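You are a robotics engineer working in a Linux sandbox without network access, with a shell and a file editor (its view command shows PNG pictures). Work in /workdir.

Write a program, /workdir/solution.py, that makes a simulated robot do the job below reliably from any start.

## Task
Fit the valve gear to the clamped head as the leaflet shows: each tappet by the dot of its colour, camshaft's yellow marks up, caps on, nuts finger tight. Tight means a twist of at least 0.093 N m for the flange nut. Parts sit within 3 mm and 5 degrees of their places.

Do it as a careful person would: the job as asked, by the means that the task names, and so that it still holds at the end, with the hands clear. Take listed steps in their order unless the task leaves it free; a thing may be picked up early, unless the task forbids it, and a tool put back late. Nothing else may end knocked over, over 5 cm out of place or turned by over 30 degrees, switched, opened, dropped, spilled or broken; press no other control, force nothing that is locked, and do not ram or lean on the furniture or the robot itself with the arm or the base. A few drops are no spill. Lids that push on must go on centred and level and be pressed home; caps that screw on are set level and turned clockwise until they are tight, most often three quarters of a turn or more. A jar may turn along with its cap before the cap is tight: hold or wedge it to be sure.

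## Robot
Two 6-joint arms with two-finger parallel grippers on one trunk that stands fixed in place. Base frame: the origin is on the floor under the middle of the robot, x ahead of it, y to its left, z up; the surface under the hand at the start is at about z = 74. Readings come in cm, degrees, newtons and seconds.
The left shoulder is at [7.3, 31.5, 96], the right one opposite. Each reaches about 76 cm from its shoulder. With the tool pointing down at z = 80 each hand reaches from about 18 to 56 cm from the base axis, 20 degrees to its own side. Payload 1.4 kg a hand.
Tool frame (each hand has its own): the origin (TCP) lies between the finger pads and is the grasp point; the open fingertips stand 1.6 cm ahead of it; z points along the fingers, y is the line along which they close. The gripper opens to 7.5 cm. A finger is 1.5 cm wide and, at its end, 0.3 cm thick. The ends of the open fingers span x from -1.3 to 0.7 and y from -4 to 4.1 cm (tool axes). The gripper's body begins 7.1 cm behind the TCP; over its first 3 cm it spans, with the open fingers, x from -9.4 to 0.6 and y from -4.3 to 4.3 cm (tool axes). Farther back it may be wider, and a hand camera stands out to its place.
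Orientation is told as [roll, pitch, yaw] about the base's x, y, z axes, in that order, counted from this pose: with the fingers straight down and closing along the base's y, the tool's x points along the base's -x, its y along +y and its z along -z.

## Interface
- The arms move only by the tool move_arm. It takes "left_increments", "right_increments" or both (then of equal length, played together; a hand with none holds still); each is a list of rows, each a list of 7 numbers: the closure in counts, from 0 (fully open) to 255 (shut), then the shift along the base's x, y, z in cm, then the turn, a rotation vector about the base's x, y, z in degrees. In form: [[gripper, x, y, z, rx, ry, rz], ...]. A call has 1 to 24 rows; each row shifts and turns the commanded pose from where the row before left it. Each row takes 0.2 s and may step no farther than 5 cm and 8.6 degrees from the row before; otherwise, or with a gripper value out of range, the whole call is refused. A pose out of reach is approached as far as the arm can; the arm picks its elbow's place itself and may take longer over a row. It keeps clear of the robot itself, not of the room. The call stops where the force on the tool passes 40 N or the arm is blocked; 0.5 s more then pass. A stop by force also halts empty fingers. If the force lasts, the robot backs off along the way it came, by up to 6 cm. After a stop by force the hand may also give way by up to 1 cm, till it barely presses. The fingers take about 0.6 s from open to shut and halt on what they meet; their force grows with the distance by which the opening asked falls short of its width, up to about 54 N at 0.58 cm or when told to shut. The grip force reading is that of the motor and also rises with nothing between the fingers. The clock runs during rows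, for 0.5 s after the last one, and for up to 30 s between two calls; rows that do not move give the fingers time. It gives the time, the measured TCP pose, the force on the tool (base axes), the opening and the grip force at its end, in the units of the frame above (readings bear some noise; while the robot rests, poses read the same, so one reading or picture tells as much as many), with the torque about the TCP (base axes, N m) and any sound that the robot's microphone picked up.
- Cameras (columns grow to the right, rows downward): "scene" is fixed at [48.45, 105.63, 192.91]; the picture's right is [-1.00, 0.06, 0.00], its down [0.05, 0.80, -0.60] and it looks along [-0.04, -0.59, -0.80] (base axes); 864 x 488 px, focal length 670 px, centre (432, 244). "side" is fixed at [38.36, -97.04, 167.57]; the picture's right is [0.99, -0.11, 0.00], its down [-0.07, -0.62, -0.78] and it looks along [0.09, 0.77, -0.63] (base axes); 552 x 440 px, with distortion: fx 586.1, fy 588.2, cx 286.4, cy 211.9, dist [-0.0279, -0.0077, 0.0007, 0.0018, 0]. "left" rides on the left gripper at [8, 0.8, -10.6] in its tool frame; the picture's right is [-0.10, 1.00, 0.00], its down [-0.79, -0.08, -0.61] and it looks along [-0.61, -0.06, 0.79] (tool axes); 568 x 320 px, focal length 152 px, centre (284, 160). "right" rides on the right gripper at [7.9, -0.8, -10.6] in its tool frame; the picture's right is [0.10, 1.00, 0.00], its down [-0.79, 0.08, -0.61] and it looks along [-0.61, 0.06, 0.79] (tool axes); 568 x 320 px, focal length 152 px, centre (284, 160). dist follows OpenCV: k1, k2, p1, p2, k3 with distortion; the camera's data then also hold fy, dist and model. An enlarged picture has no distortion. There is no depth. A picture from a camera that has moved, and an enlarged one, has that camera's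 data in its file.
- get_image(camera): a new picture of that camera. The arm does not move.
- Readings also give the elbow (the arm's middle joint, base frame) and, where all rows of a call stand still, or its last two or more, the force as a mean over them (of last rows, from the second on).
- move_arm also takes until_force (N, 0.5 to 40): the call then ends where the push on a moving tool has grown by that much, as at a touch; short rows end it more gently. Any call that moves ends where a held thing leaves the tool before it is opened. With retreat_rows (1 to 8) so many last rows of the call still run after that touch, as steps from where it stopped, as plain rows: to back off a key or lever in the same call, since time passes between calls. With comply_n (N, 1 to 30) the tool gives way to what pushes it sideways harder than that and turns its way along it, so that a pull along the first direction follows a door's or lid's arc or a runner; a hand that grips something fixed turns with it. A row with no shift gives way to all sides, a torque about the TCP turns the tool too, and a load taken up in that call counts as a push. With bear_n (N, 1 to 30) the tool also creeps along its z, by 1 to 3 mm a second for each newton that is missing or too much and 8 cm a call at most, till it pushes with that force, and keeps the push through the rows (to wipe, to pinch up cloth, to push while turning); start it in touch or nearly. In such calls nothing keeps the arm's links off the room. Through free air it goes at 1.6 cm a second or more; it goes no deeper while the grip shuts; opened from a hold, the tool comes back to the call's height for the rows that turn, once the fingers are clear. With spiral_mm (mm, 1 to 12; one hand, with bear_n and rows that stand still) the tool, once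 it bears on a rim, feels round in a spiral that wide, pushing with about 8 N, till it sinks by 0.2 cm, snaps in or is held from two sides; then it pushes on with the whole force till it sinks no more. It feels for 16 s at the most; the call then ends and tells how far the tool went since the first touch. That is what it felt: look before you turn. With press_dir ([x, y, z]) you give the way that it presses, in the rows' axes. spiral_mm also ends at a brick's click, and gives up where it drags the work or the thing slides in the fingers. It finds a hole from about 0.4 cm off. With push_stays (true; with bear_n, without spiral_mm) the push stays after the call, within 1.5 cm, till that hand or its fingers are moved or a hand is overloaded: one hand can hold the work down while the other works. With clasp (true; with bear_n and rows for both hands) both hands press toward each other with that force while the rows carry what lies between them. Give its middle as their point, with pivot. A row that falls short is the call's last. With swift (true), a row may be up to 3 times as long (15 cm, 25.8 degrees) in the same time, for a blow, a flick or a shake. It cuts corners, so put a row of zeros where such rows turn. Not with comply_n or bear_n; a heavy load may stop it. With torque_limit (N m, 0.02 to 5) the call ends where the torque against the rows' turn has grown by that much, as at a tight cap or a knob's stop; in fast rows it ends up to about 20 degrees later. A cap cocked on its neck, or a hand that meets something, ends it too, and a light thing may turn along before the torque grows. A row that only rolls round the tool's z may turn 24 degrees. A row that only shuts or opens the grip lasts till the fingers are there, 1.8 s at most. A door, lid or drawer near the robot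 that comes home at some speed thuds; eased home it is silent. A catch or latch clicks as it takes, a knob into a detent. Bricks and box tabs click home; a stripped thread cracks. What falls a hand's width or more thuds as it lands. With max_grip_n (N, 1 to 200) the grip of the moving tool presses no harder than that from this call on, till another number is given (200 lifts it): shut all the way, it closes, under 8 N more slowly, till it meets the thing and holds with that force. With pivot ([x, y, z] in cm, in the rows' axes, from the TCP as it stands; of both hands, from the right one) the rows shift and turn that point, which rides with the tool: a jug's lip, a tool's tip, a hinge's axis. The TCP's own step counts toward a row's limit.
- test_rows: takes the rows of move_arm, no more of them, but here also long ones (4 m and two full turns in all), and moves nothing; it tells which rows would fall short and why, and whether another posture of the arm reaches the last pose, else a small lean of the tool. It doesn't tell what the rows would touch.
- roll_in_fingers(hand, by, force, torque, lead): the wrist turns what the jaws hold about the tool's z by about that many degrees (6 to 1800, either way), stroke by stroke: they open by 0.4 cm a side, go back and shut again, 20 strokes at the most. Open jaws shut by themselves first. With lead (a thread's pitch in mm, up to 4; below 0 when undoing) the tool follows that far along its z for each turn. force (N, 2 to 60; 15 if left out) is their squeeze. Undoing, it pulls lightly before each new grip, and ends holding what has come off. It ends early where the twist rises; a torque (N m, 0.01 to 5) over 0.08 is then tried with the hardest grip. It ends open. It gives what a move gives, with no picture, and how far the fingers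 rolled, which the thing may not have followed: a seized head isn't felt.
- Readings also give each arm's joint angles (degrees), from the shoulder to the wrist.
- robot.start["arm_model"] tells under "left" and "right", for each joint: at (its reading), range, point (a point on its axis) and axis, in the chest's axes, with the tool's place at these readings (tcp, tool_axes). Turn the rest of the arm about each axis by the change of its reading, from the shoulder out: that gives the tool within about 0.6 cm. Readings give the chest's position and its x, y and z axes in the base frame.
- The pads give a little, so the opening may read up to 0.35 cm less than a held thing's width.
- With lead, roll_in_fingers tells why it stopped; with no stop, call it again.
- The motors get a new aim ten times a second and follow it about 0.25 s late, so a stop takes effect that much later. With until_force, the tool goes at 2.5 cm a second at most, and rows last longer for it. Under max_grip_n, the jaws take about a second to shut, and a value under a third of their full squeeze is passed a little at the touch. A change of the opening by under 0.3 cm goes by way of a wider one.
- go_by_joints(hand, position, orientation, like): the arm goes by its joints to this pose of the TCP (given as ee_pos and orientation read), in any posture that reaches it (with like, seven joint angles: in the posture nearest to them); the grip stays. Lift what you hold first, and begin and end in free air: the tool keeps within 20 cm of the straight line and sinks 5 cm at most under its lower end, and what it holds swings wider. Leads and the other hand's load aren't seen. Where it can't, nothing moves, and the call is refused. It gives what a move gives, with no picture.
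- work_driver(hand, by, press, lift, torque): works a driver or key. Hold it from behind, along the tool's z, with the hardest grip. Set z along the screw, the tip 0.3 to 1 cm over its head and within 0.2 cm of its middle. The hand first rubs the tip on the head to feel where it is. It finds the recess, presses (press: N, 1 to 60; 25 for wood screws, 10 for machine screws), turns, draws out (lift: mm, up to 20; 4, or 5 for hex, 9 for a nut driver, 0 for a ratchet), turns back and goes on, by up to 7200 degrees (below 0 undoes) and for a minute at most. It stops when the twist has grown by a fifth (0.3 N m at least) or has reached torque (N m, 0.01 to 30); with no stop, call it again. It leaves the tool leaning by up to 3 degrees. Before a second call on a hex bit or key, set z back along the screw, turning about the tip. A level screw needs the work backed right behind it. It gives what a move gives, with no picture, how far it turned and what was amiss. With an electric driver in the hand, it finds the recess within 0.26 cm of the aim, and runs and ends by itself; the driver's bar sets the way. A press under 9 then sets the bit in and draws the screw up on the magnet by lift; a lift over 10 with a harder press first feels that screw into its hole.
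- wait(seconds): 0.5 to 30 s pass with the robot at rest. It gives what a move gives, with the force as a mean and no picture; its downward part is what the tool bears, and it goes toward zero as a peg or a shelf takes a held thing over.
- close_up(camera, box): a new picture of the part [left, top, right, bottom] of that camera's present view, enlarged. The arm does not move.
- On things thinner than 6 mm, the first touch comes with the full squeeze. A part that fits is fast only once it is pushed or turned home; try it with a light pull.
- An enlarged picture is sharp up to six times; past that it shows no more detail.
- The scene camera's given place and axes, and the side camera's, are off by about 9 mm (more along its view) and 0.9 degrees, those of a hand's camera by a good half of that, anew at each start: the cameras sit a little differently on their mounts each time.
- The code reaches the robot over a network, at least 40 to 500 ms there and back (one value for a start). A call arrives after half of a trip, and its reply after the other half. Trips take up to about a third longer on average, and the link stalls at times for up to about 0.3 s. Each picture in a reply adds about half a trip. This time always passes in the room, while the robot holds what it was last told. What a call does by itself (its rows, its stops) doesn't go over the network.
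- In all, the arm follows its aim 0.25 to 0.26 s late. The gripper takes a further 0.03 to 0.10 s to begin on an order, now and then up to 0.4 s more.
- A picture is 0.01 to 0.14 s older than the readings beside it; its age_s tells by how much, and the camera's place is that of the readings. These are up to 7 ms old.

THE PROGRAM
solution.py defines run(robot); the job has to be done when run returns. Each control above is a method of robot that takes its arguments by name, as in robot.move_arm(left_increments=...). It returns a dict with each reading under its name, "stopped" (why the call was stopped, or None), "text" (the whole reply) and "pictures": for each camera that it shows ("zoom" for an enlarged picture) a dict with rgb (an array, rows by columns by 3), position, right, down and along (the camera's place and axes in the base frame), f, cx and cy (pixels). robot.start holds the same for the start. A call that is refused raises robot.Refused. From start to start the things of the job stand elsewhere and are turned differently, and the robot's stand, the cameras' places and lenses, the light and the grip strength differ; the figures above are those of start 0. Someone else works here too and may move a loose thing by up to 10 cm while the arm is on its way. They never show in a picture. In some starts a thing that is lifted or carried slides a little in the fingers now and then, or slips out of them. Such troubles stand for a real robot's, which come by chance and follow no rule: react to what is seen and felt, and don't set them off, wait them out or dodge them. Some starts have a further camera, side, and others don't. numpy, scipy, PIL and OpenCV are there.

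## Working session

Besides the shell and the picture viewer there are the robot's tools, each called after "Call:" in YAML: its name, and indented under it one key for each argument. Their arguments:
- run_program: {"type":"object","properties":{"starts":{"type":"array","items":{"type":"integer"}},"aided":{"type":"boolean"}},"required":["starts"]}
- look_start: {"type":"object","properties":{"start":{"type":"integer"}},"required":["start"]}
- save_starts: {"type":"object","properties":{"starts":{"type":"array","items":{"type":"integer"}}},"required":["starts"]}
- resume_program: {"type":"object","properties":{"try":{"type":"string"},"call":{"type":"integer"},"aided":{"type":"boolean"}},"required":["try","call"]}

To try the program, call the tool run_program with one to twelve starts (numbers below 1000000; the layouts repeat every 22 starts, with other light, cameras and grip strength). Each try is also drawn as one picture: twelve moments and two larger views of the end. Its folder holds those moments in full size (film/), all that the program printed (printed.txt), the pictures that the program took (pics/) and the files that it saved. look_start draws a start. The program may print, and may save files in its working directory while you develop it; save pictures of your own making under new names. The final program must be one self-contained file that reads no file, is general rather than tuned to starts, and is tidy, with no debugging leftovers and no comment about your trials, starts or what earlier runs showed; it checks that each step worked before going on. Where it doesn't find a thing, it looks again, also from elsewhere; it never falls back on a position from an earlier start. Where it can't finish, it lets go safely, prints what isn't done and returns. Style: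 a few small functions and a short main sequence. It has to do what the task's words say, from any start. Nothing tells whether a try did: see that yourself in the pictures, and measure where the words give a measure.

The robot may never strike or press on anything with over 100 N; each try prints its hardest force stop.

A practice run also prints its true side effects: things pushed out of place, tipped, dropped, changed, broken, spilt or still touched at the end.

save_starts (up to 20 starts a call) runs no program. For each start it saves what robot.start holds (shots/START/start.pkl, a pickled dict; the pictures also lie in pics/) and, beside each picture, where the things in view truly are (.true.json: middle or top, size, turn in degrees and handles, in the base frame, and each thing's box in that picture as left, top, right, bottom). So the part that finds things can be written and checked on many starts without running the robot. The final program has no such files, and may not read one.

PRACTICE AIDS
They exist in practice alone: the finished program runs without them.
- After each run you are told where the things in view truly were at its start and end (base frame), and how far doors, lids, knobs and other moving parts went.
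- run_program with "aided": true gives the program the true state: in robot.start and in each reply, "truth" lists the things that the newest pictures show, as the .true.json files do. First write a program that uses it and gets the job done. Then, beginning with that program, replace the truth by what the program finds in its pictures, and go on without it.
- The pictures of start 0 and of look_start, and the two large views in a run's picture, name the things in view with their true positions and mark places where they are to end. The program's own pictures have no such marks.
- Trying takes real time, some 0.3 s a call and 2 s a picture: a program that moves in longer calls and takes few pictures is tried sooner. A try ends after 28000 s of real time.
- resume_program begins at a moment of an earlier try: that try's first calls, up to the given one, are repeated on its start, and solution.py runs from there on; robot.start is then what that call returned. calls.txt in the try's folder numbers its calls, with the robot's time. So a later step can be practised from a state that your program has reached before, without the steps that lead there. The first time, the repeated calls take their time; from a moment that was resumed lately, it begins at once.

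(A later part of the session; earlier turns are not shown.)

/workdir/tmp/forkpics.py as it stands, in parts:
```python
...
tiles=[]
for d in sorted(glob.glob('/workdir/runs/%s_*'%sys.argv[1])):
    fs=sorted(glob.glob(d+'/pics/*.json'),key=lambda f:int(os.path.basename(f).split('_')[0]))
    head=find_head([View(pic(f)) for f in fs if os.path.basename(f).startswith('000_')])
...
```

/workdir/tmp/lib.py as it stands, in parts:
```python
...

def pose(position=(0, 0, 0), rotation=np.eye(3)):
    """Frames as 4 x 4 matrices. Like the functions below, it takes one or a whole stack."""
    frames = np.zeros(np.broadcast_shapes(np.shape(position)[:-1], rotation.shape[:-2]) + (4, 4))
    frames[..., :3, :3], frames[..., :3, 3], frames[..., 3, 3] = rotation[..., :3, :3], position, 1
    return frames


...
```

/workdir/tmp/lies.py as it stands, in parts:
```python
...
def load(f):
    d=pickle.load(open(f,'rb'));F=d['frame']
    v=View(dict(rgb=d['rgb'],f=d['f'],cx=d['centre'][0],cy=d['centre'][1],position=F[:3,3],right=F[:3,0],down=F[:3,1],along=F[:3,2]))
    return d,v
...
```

View /workdir/runs/048_start166/film.png

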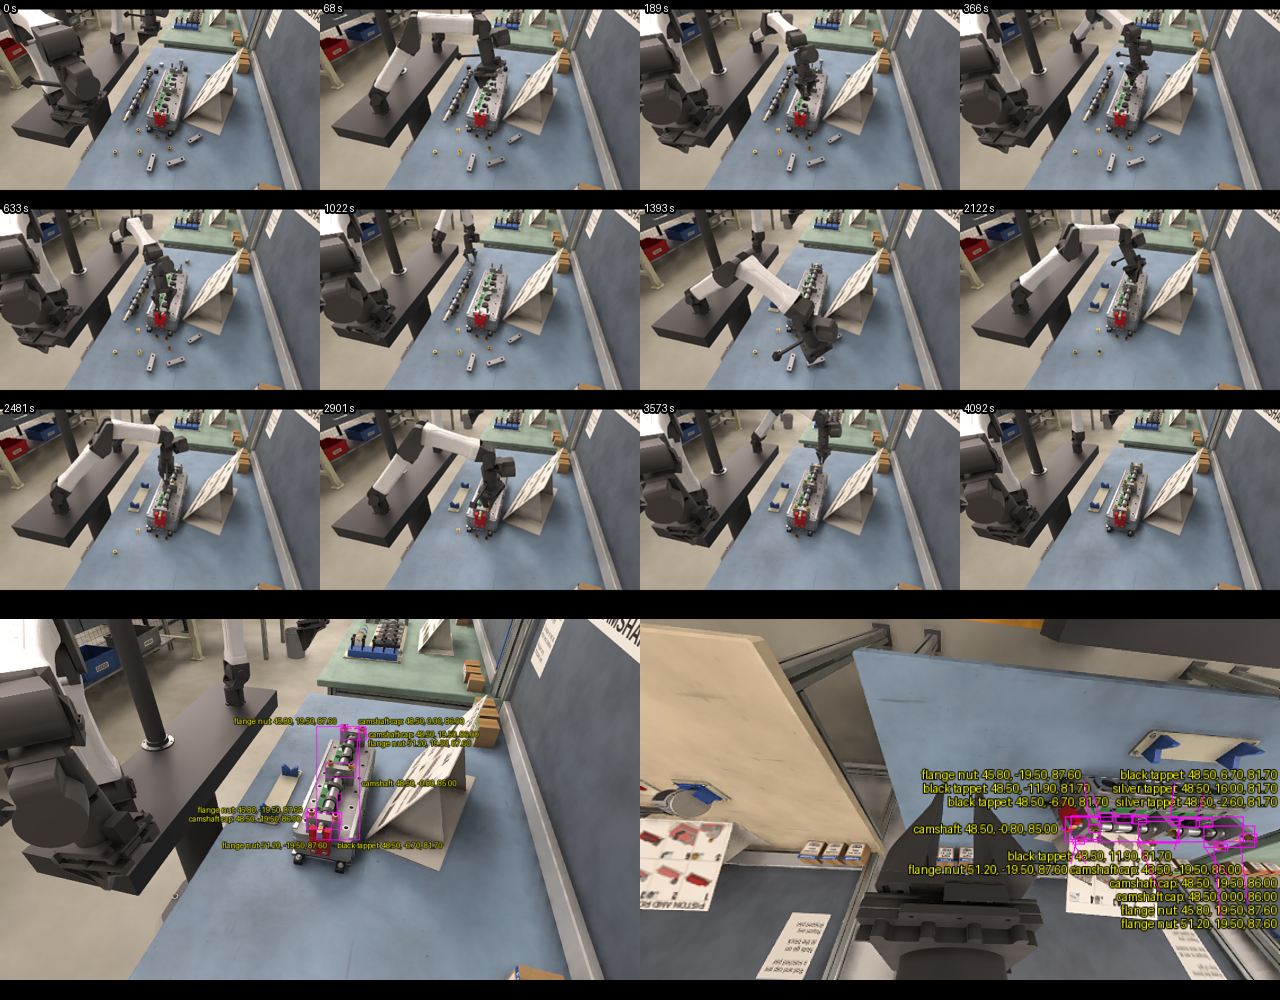

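View /workdir/tmp/fork.png

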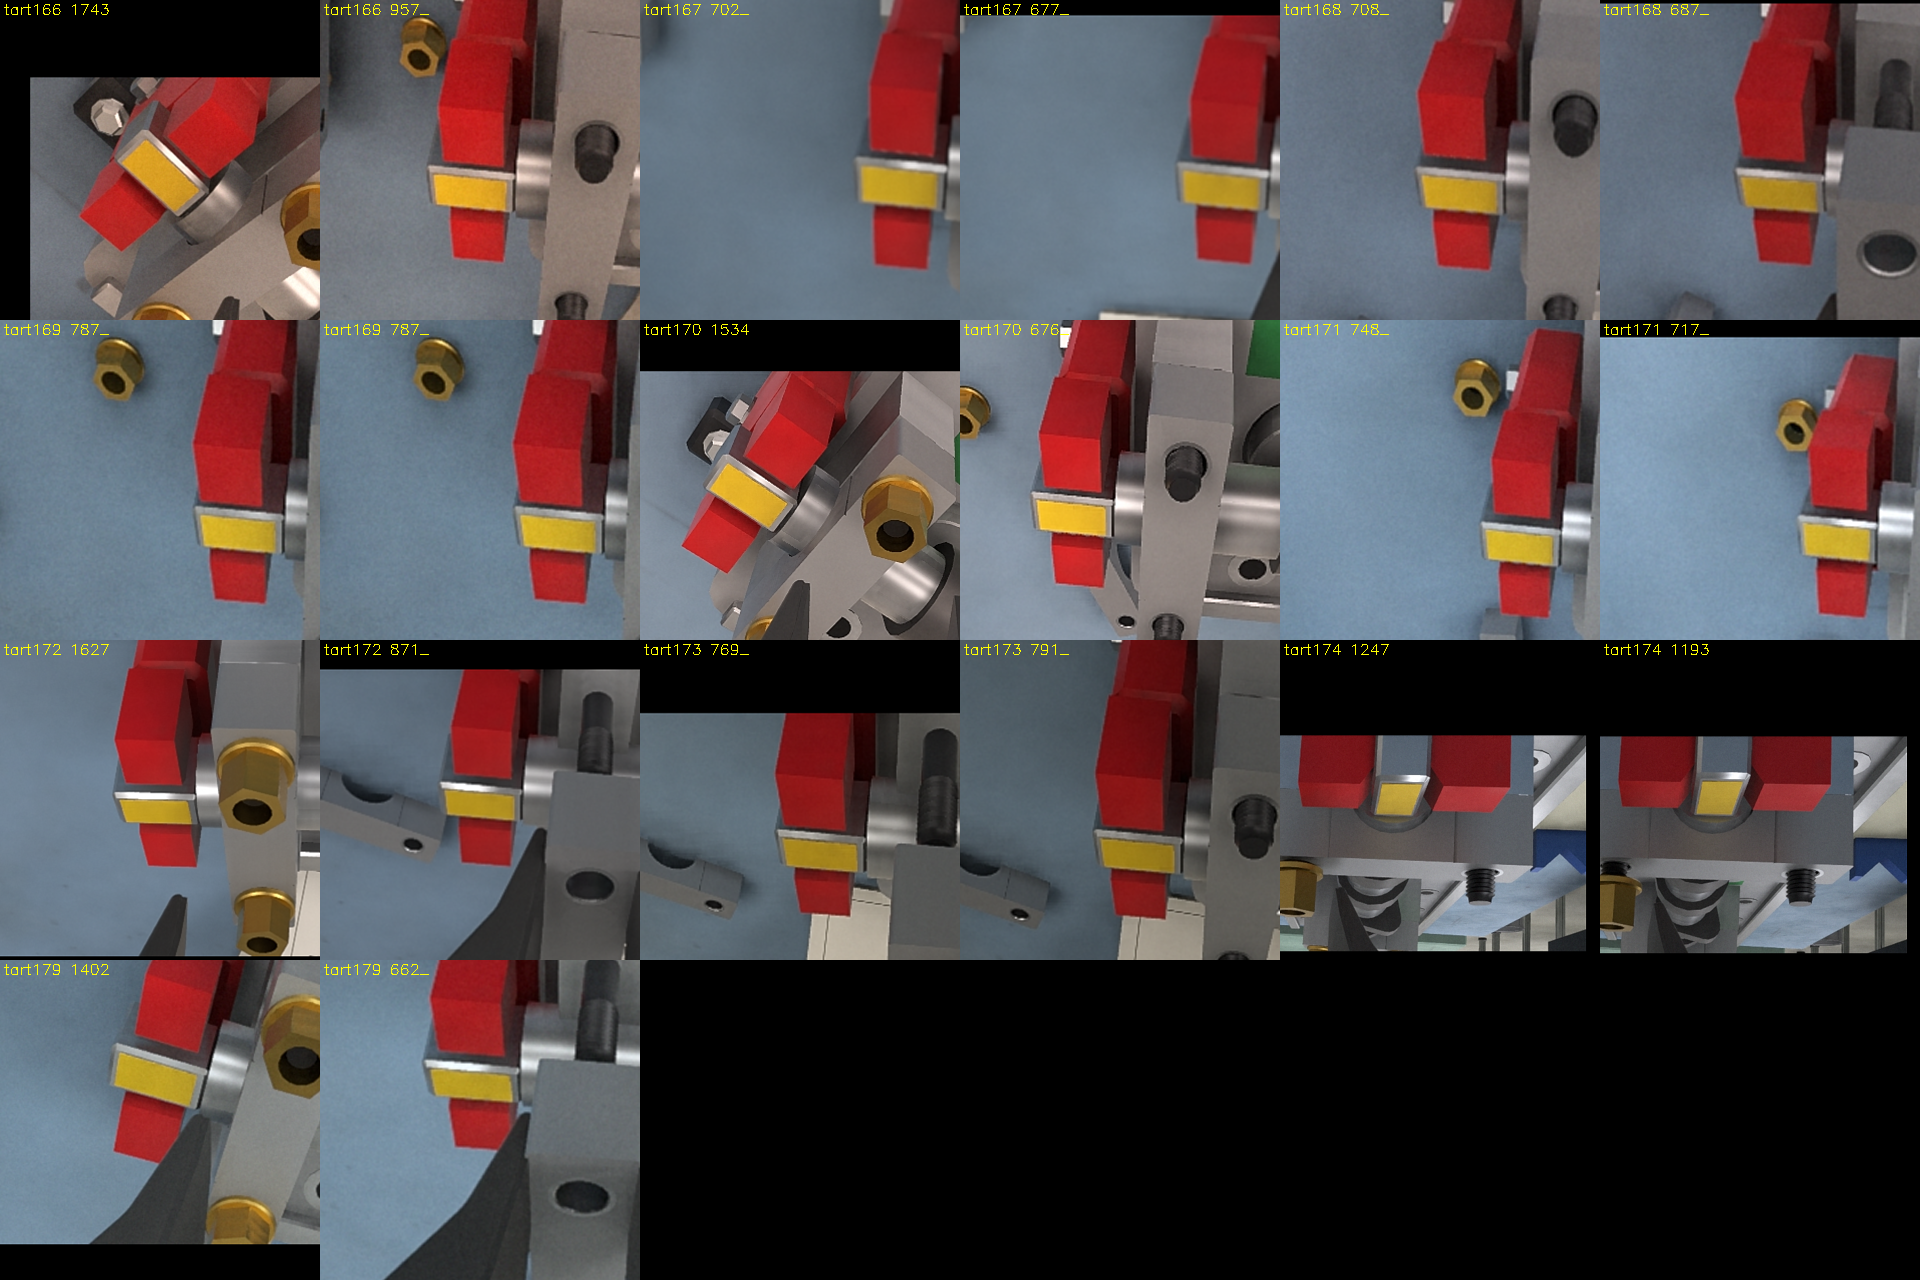

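```bash
cd /workdir && cat > tmp/nutpics.py <<'EOF'
"""nutpics.py run : the last close look at each stud in each try."""
import sys,glob,json,os
sys.path.insert(0,'/workdir/tmp')
from lib import *
H={179:(43.5,-25),166:(48.5,0),167:(48.5,10),168:(48.5,5),169:(53.5,5),170:(48.5,10),171:(43.5,10),172:(48.5,-20),173:(48.5,20),174:(43.5,5)}
rows=[]
for d in sorted(glob.glob('/workdir/runs/%s_*'%sys.argv[1])):
    fs=sorted(glob.glob(d+'/pics/*.json'),key=lambda f:int(os.path.basename(f).split('_')[0]))
    head=np.array([*H[int(d[-3:])],74.]);ps=[(f,json.load(open(f))) for f in fs[len(fs)//3:]]
    # the fit looks are the most enlarged ones; one run of them for each stud
    row=[]
    for y in (0,-19.5,19.5):
        for x in (2.7,-2.7):
            c=[]
            for f,p in ps:
                R=np.array([p['right'],p['down'],p['along']]);l=R@(head+(x,y,13.6)-np.array(p['position']))
                if l[2]<1 or l[2]>20: continue
                u=np.array([p['cx'],p['cy']])+p['f']*l[:2]/l[2];s=p['f']/l[2]
                if s>22 and norm(u-(284,160))/s<2.4: c.append(f)
            im=cv2.imread(c[-1][:-4]+'png')[:,104:464] if c else np.zeros((320,360,3),np.uint8)
            t=cv2.resize(im,(225,200),interpolation=cv2.INTER_AREA)
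            cv2.putText(t,'%s %g,%g %s'%(d[-3:],x,y,os.path.basename(c[-1])[:4] if c else ''),(3,14),0,.45,(0,255,255));row.append(t)
    rows.append(np.hstack(row))
cv2.imwrite('/workdir/tmp/nuts_a.png',np.vstack(rows[:5]));cv2.imwrite('/workdir/tmp/nuts_b.png',np.vstack(rows[5:]))
ends=[cv2.resize(cv2.imread(sorted(glob.glob(d+'/film/11_*.png'))[0])[40:400,120:600],(400,300),interpolation=cv2.INTER_AREA) for d in sorted(glob.glob('/workdir/runs/%s_*'%sys.argv[1]))]
ends+=[0*ends[0]]*2
cv2.imwrite('/workdir/tmp/ends.png',np.vstack([np.hstack(ends[i:i+4]) for i in (0,4,8)]))
EOF
timeout 100 python3 tmp/nutpics.py 048
```

```text
(no output)
```

View /workdir/tmp/nuts_a.png

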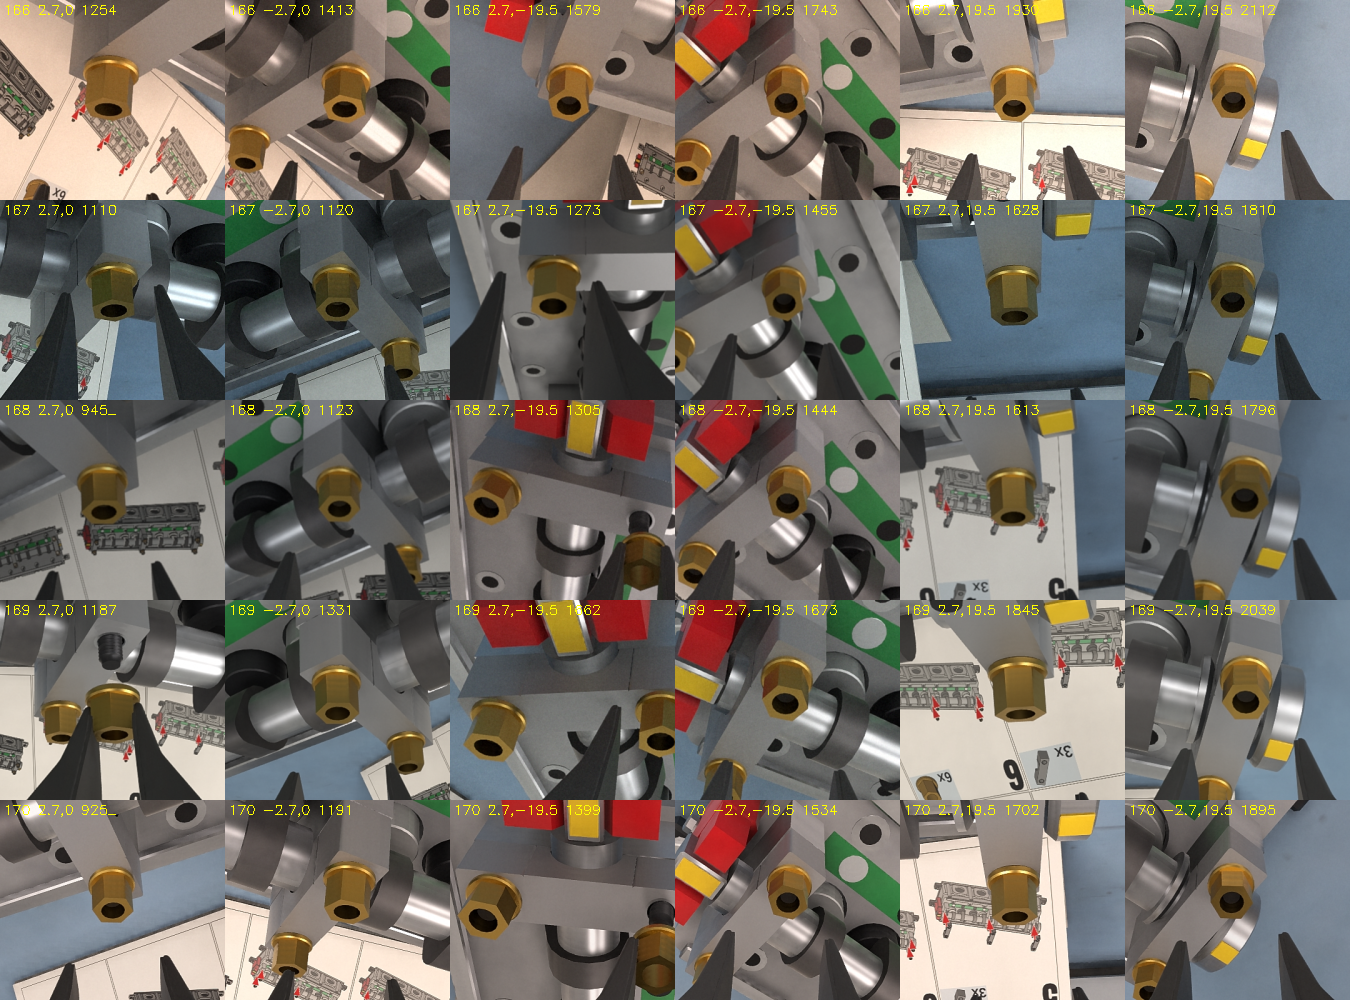

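View /workdir/tmp/nuts_b.png

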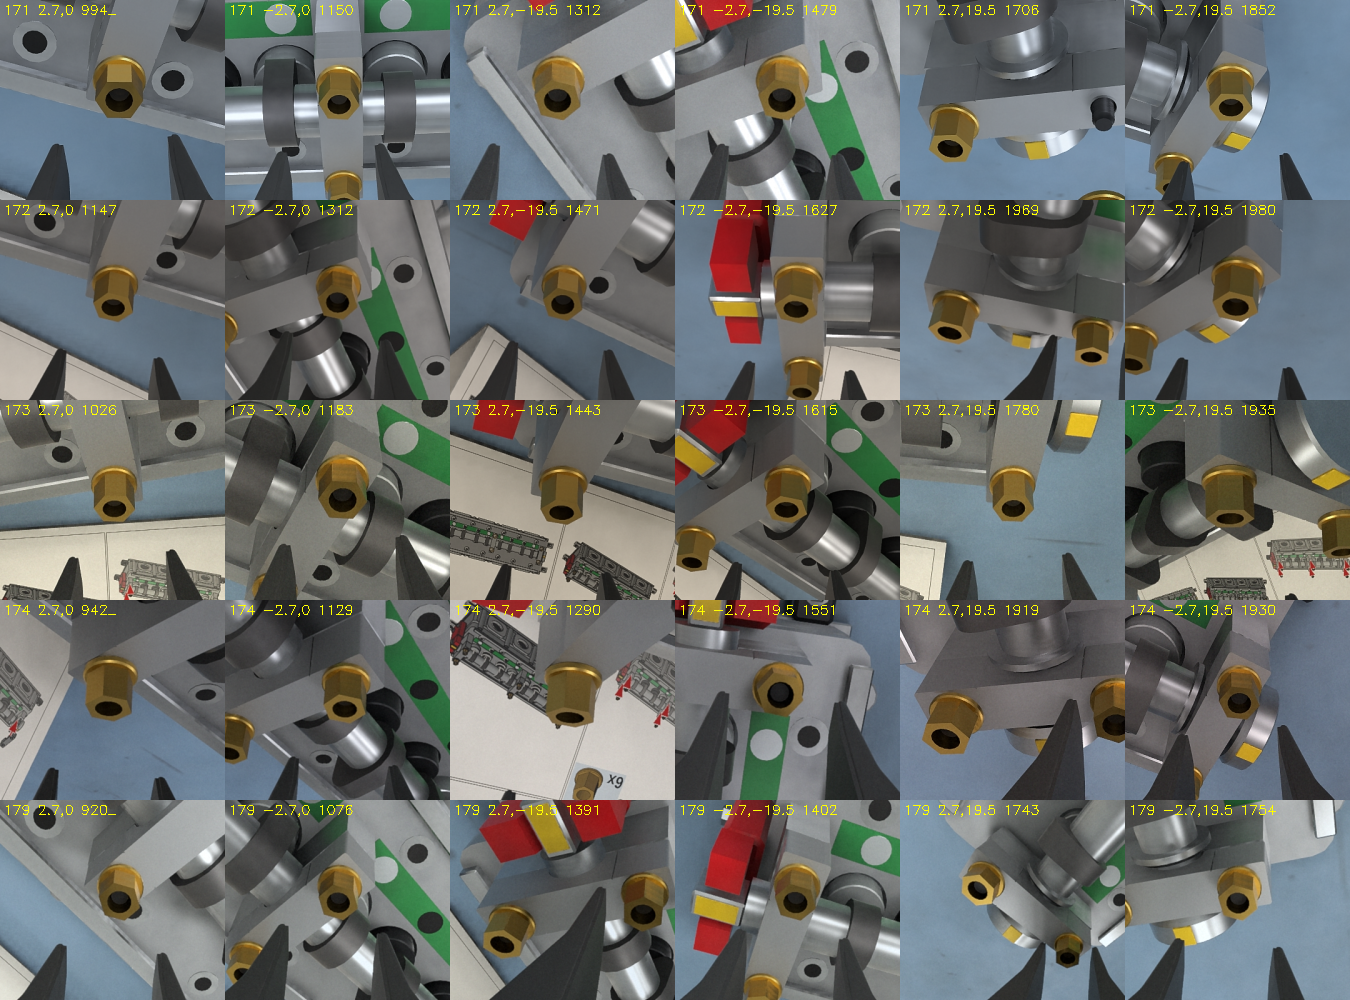

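View /workdir/tmp/ends.png

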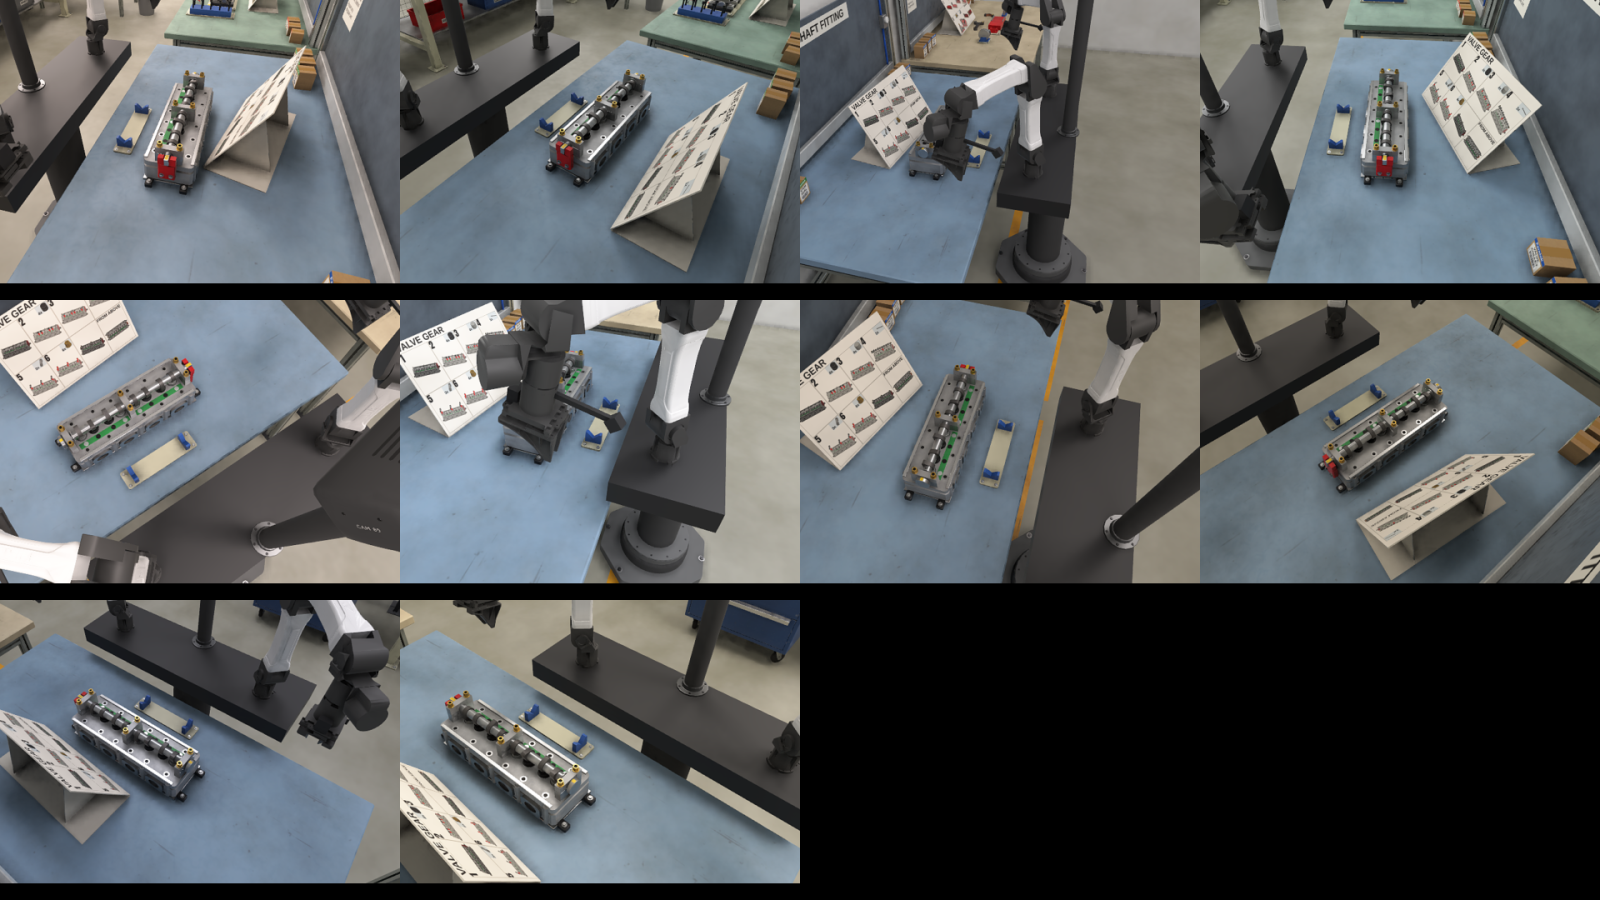

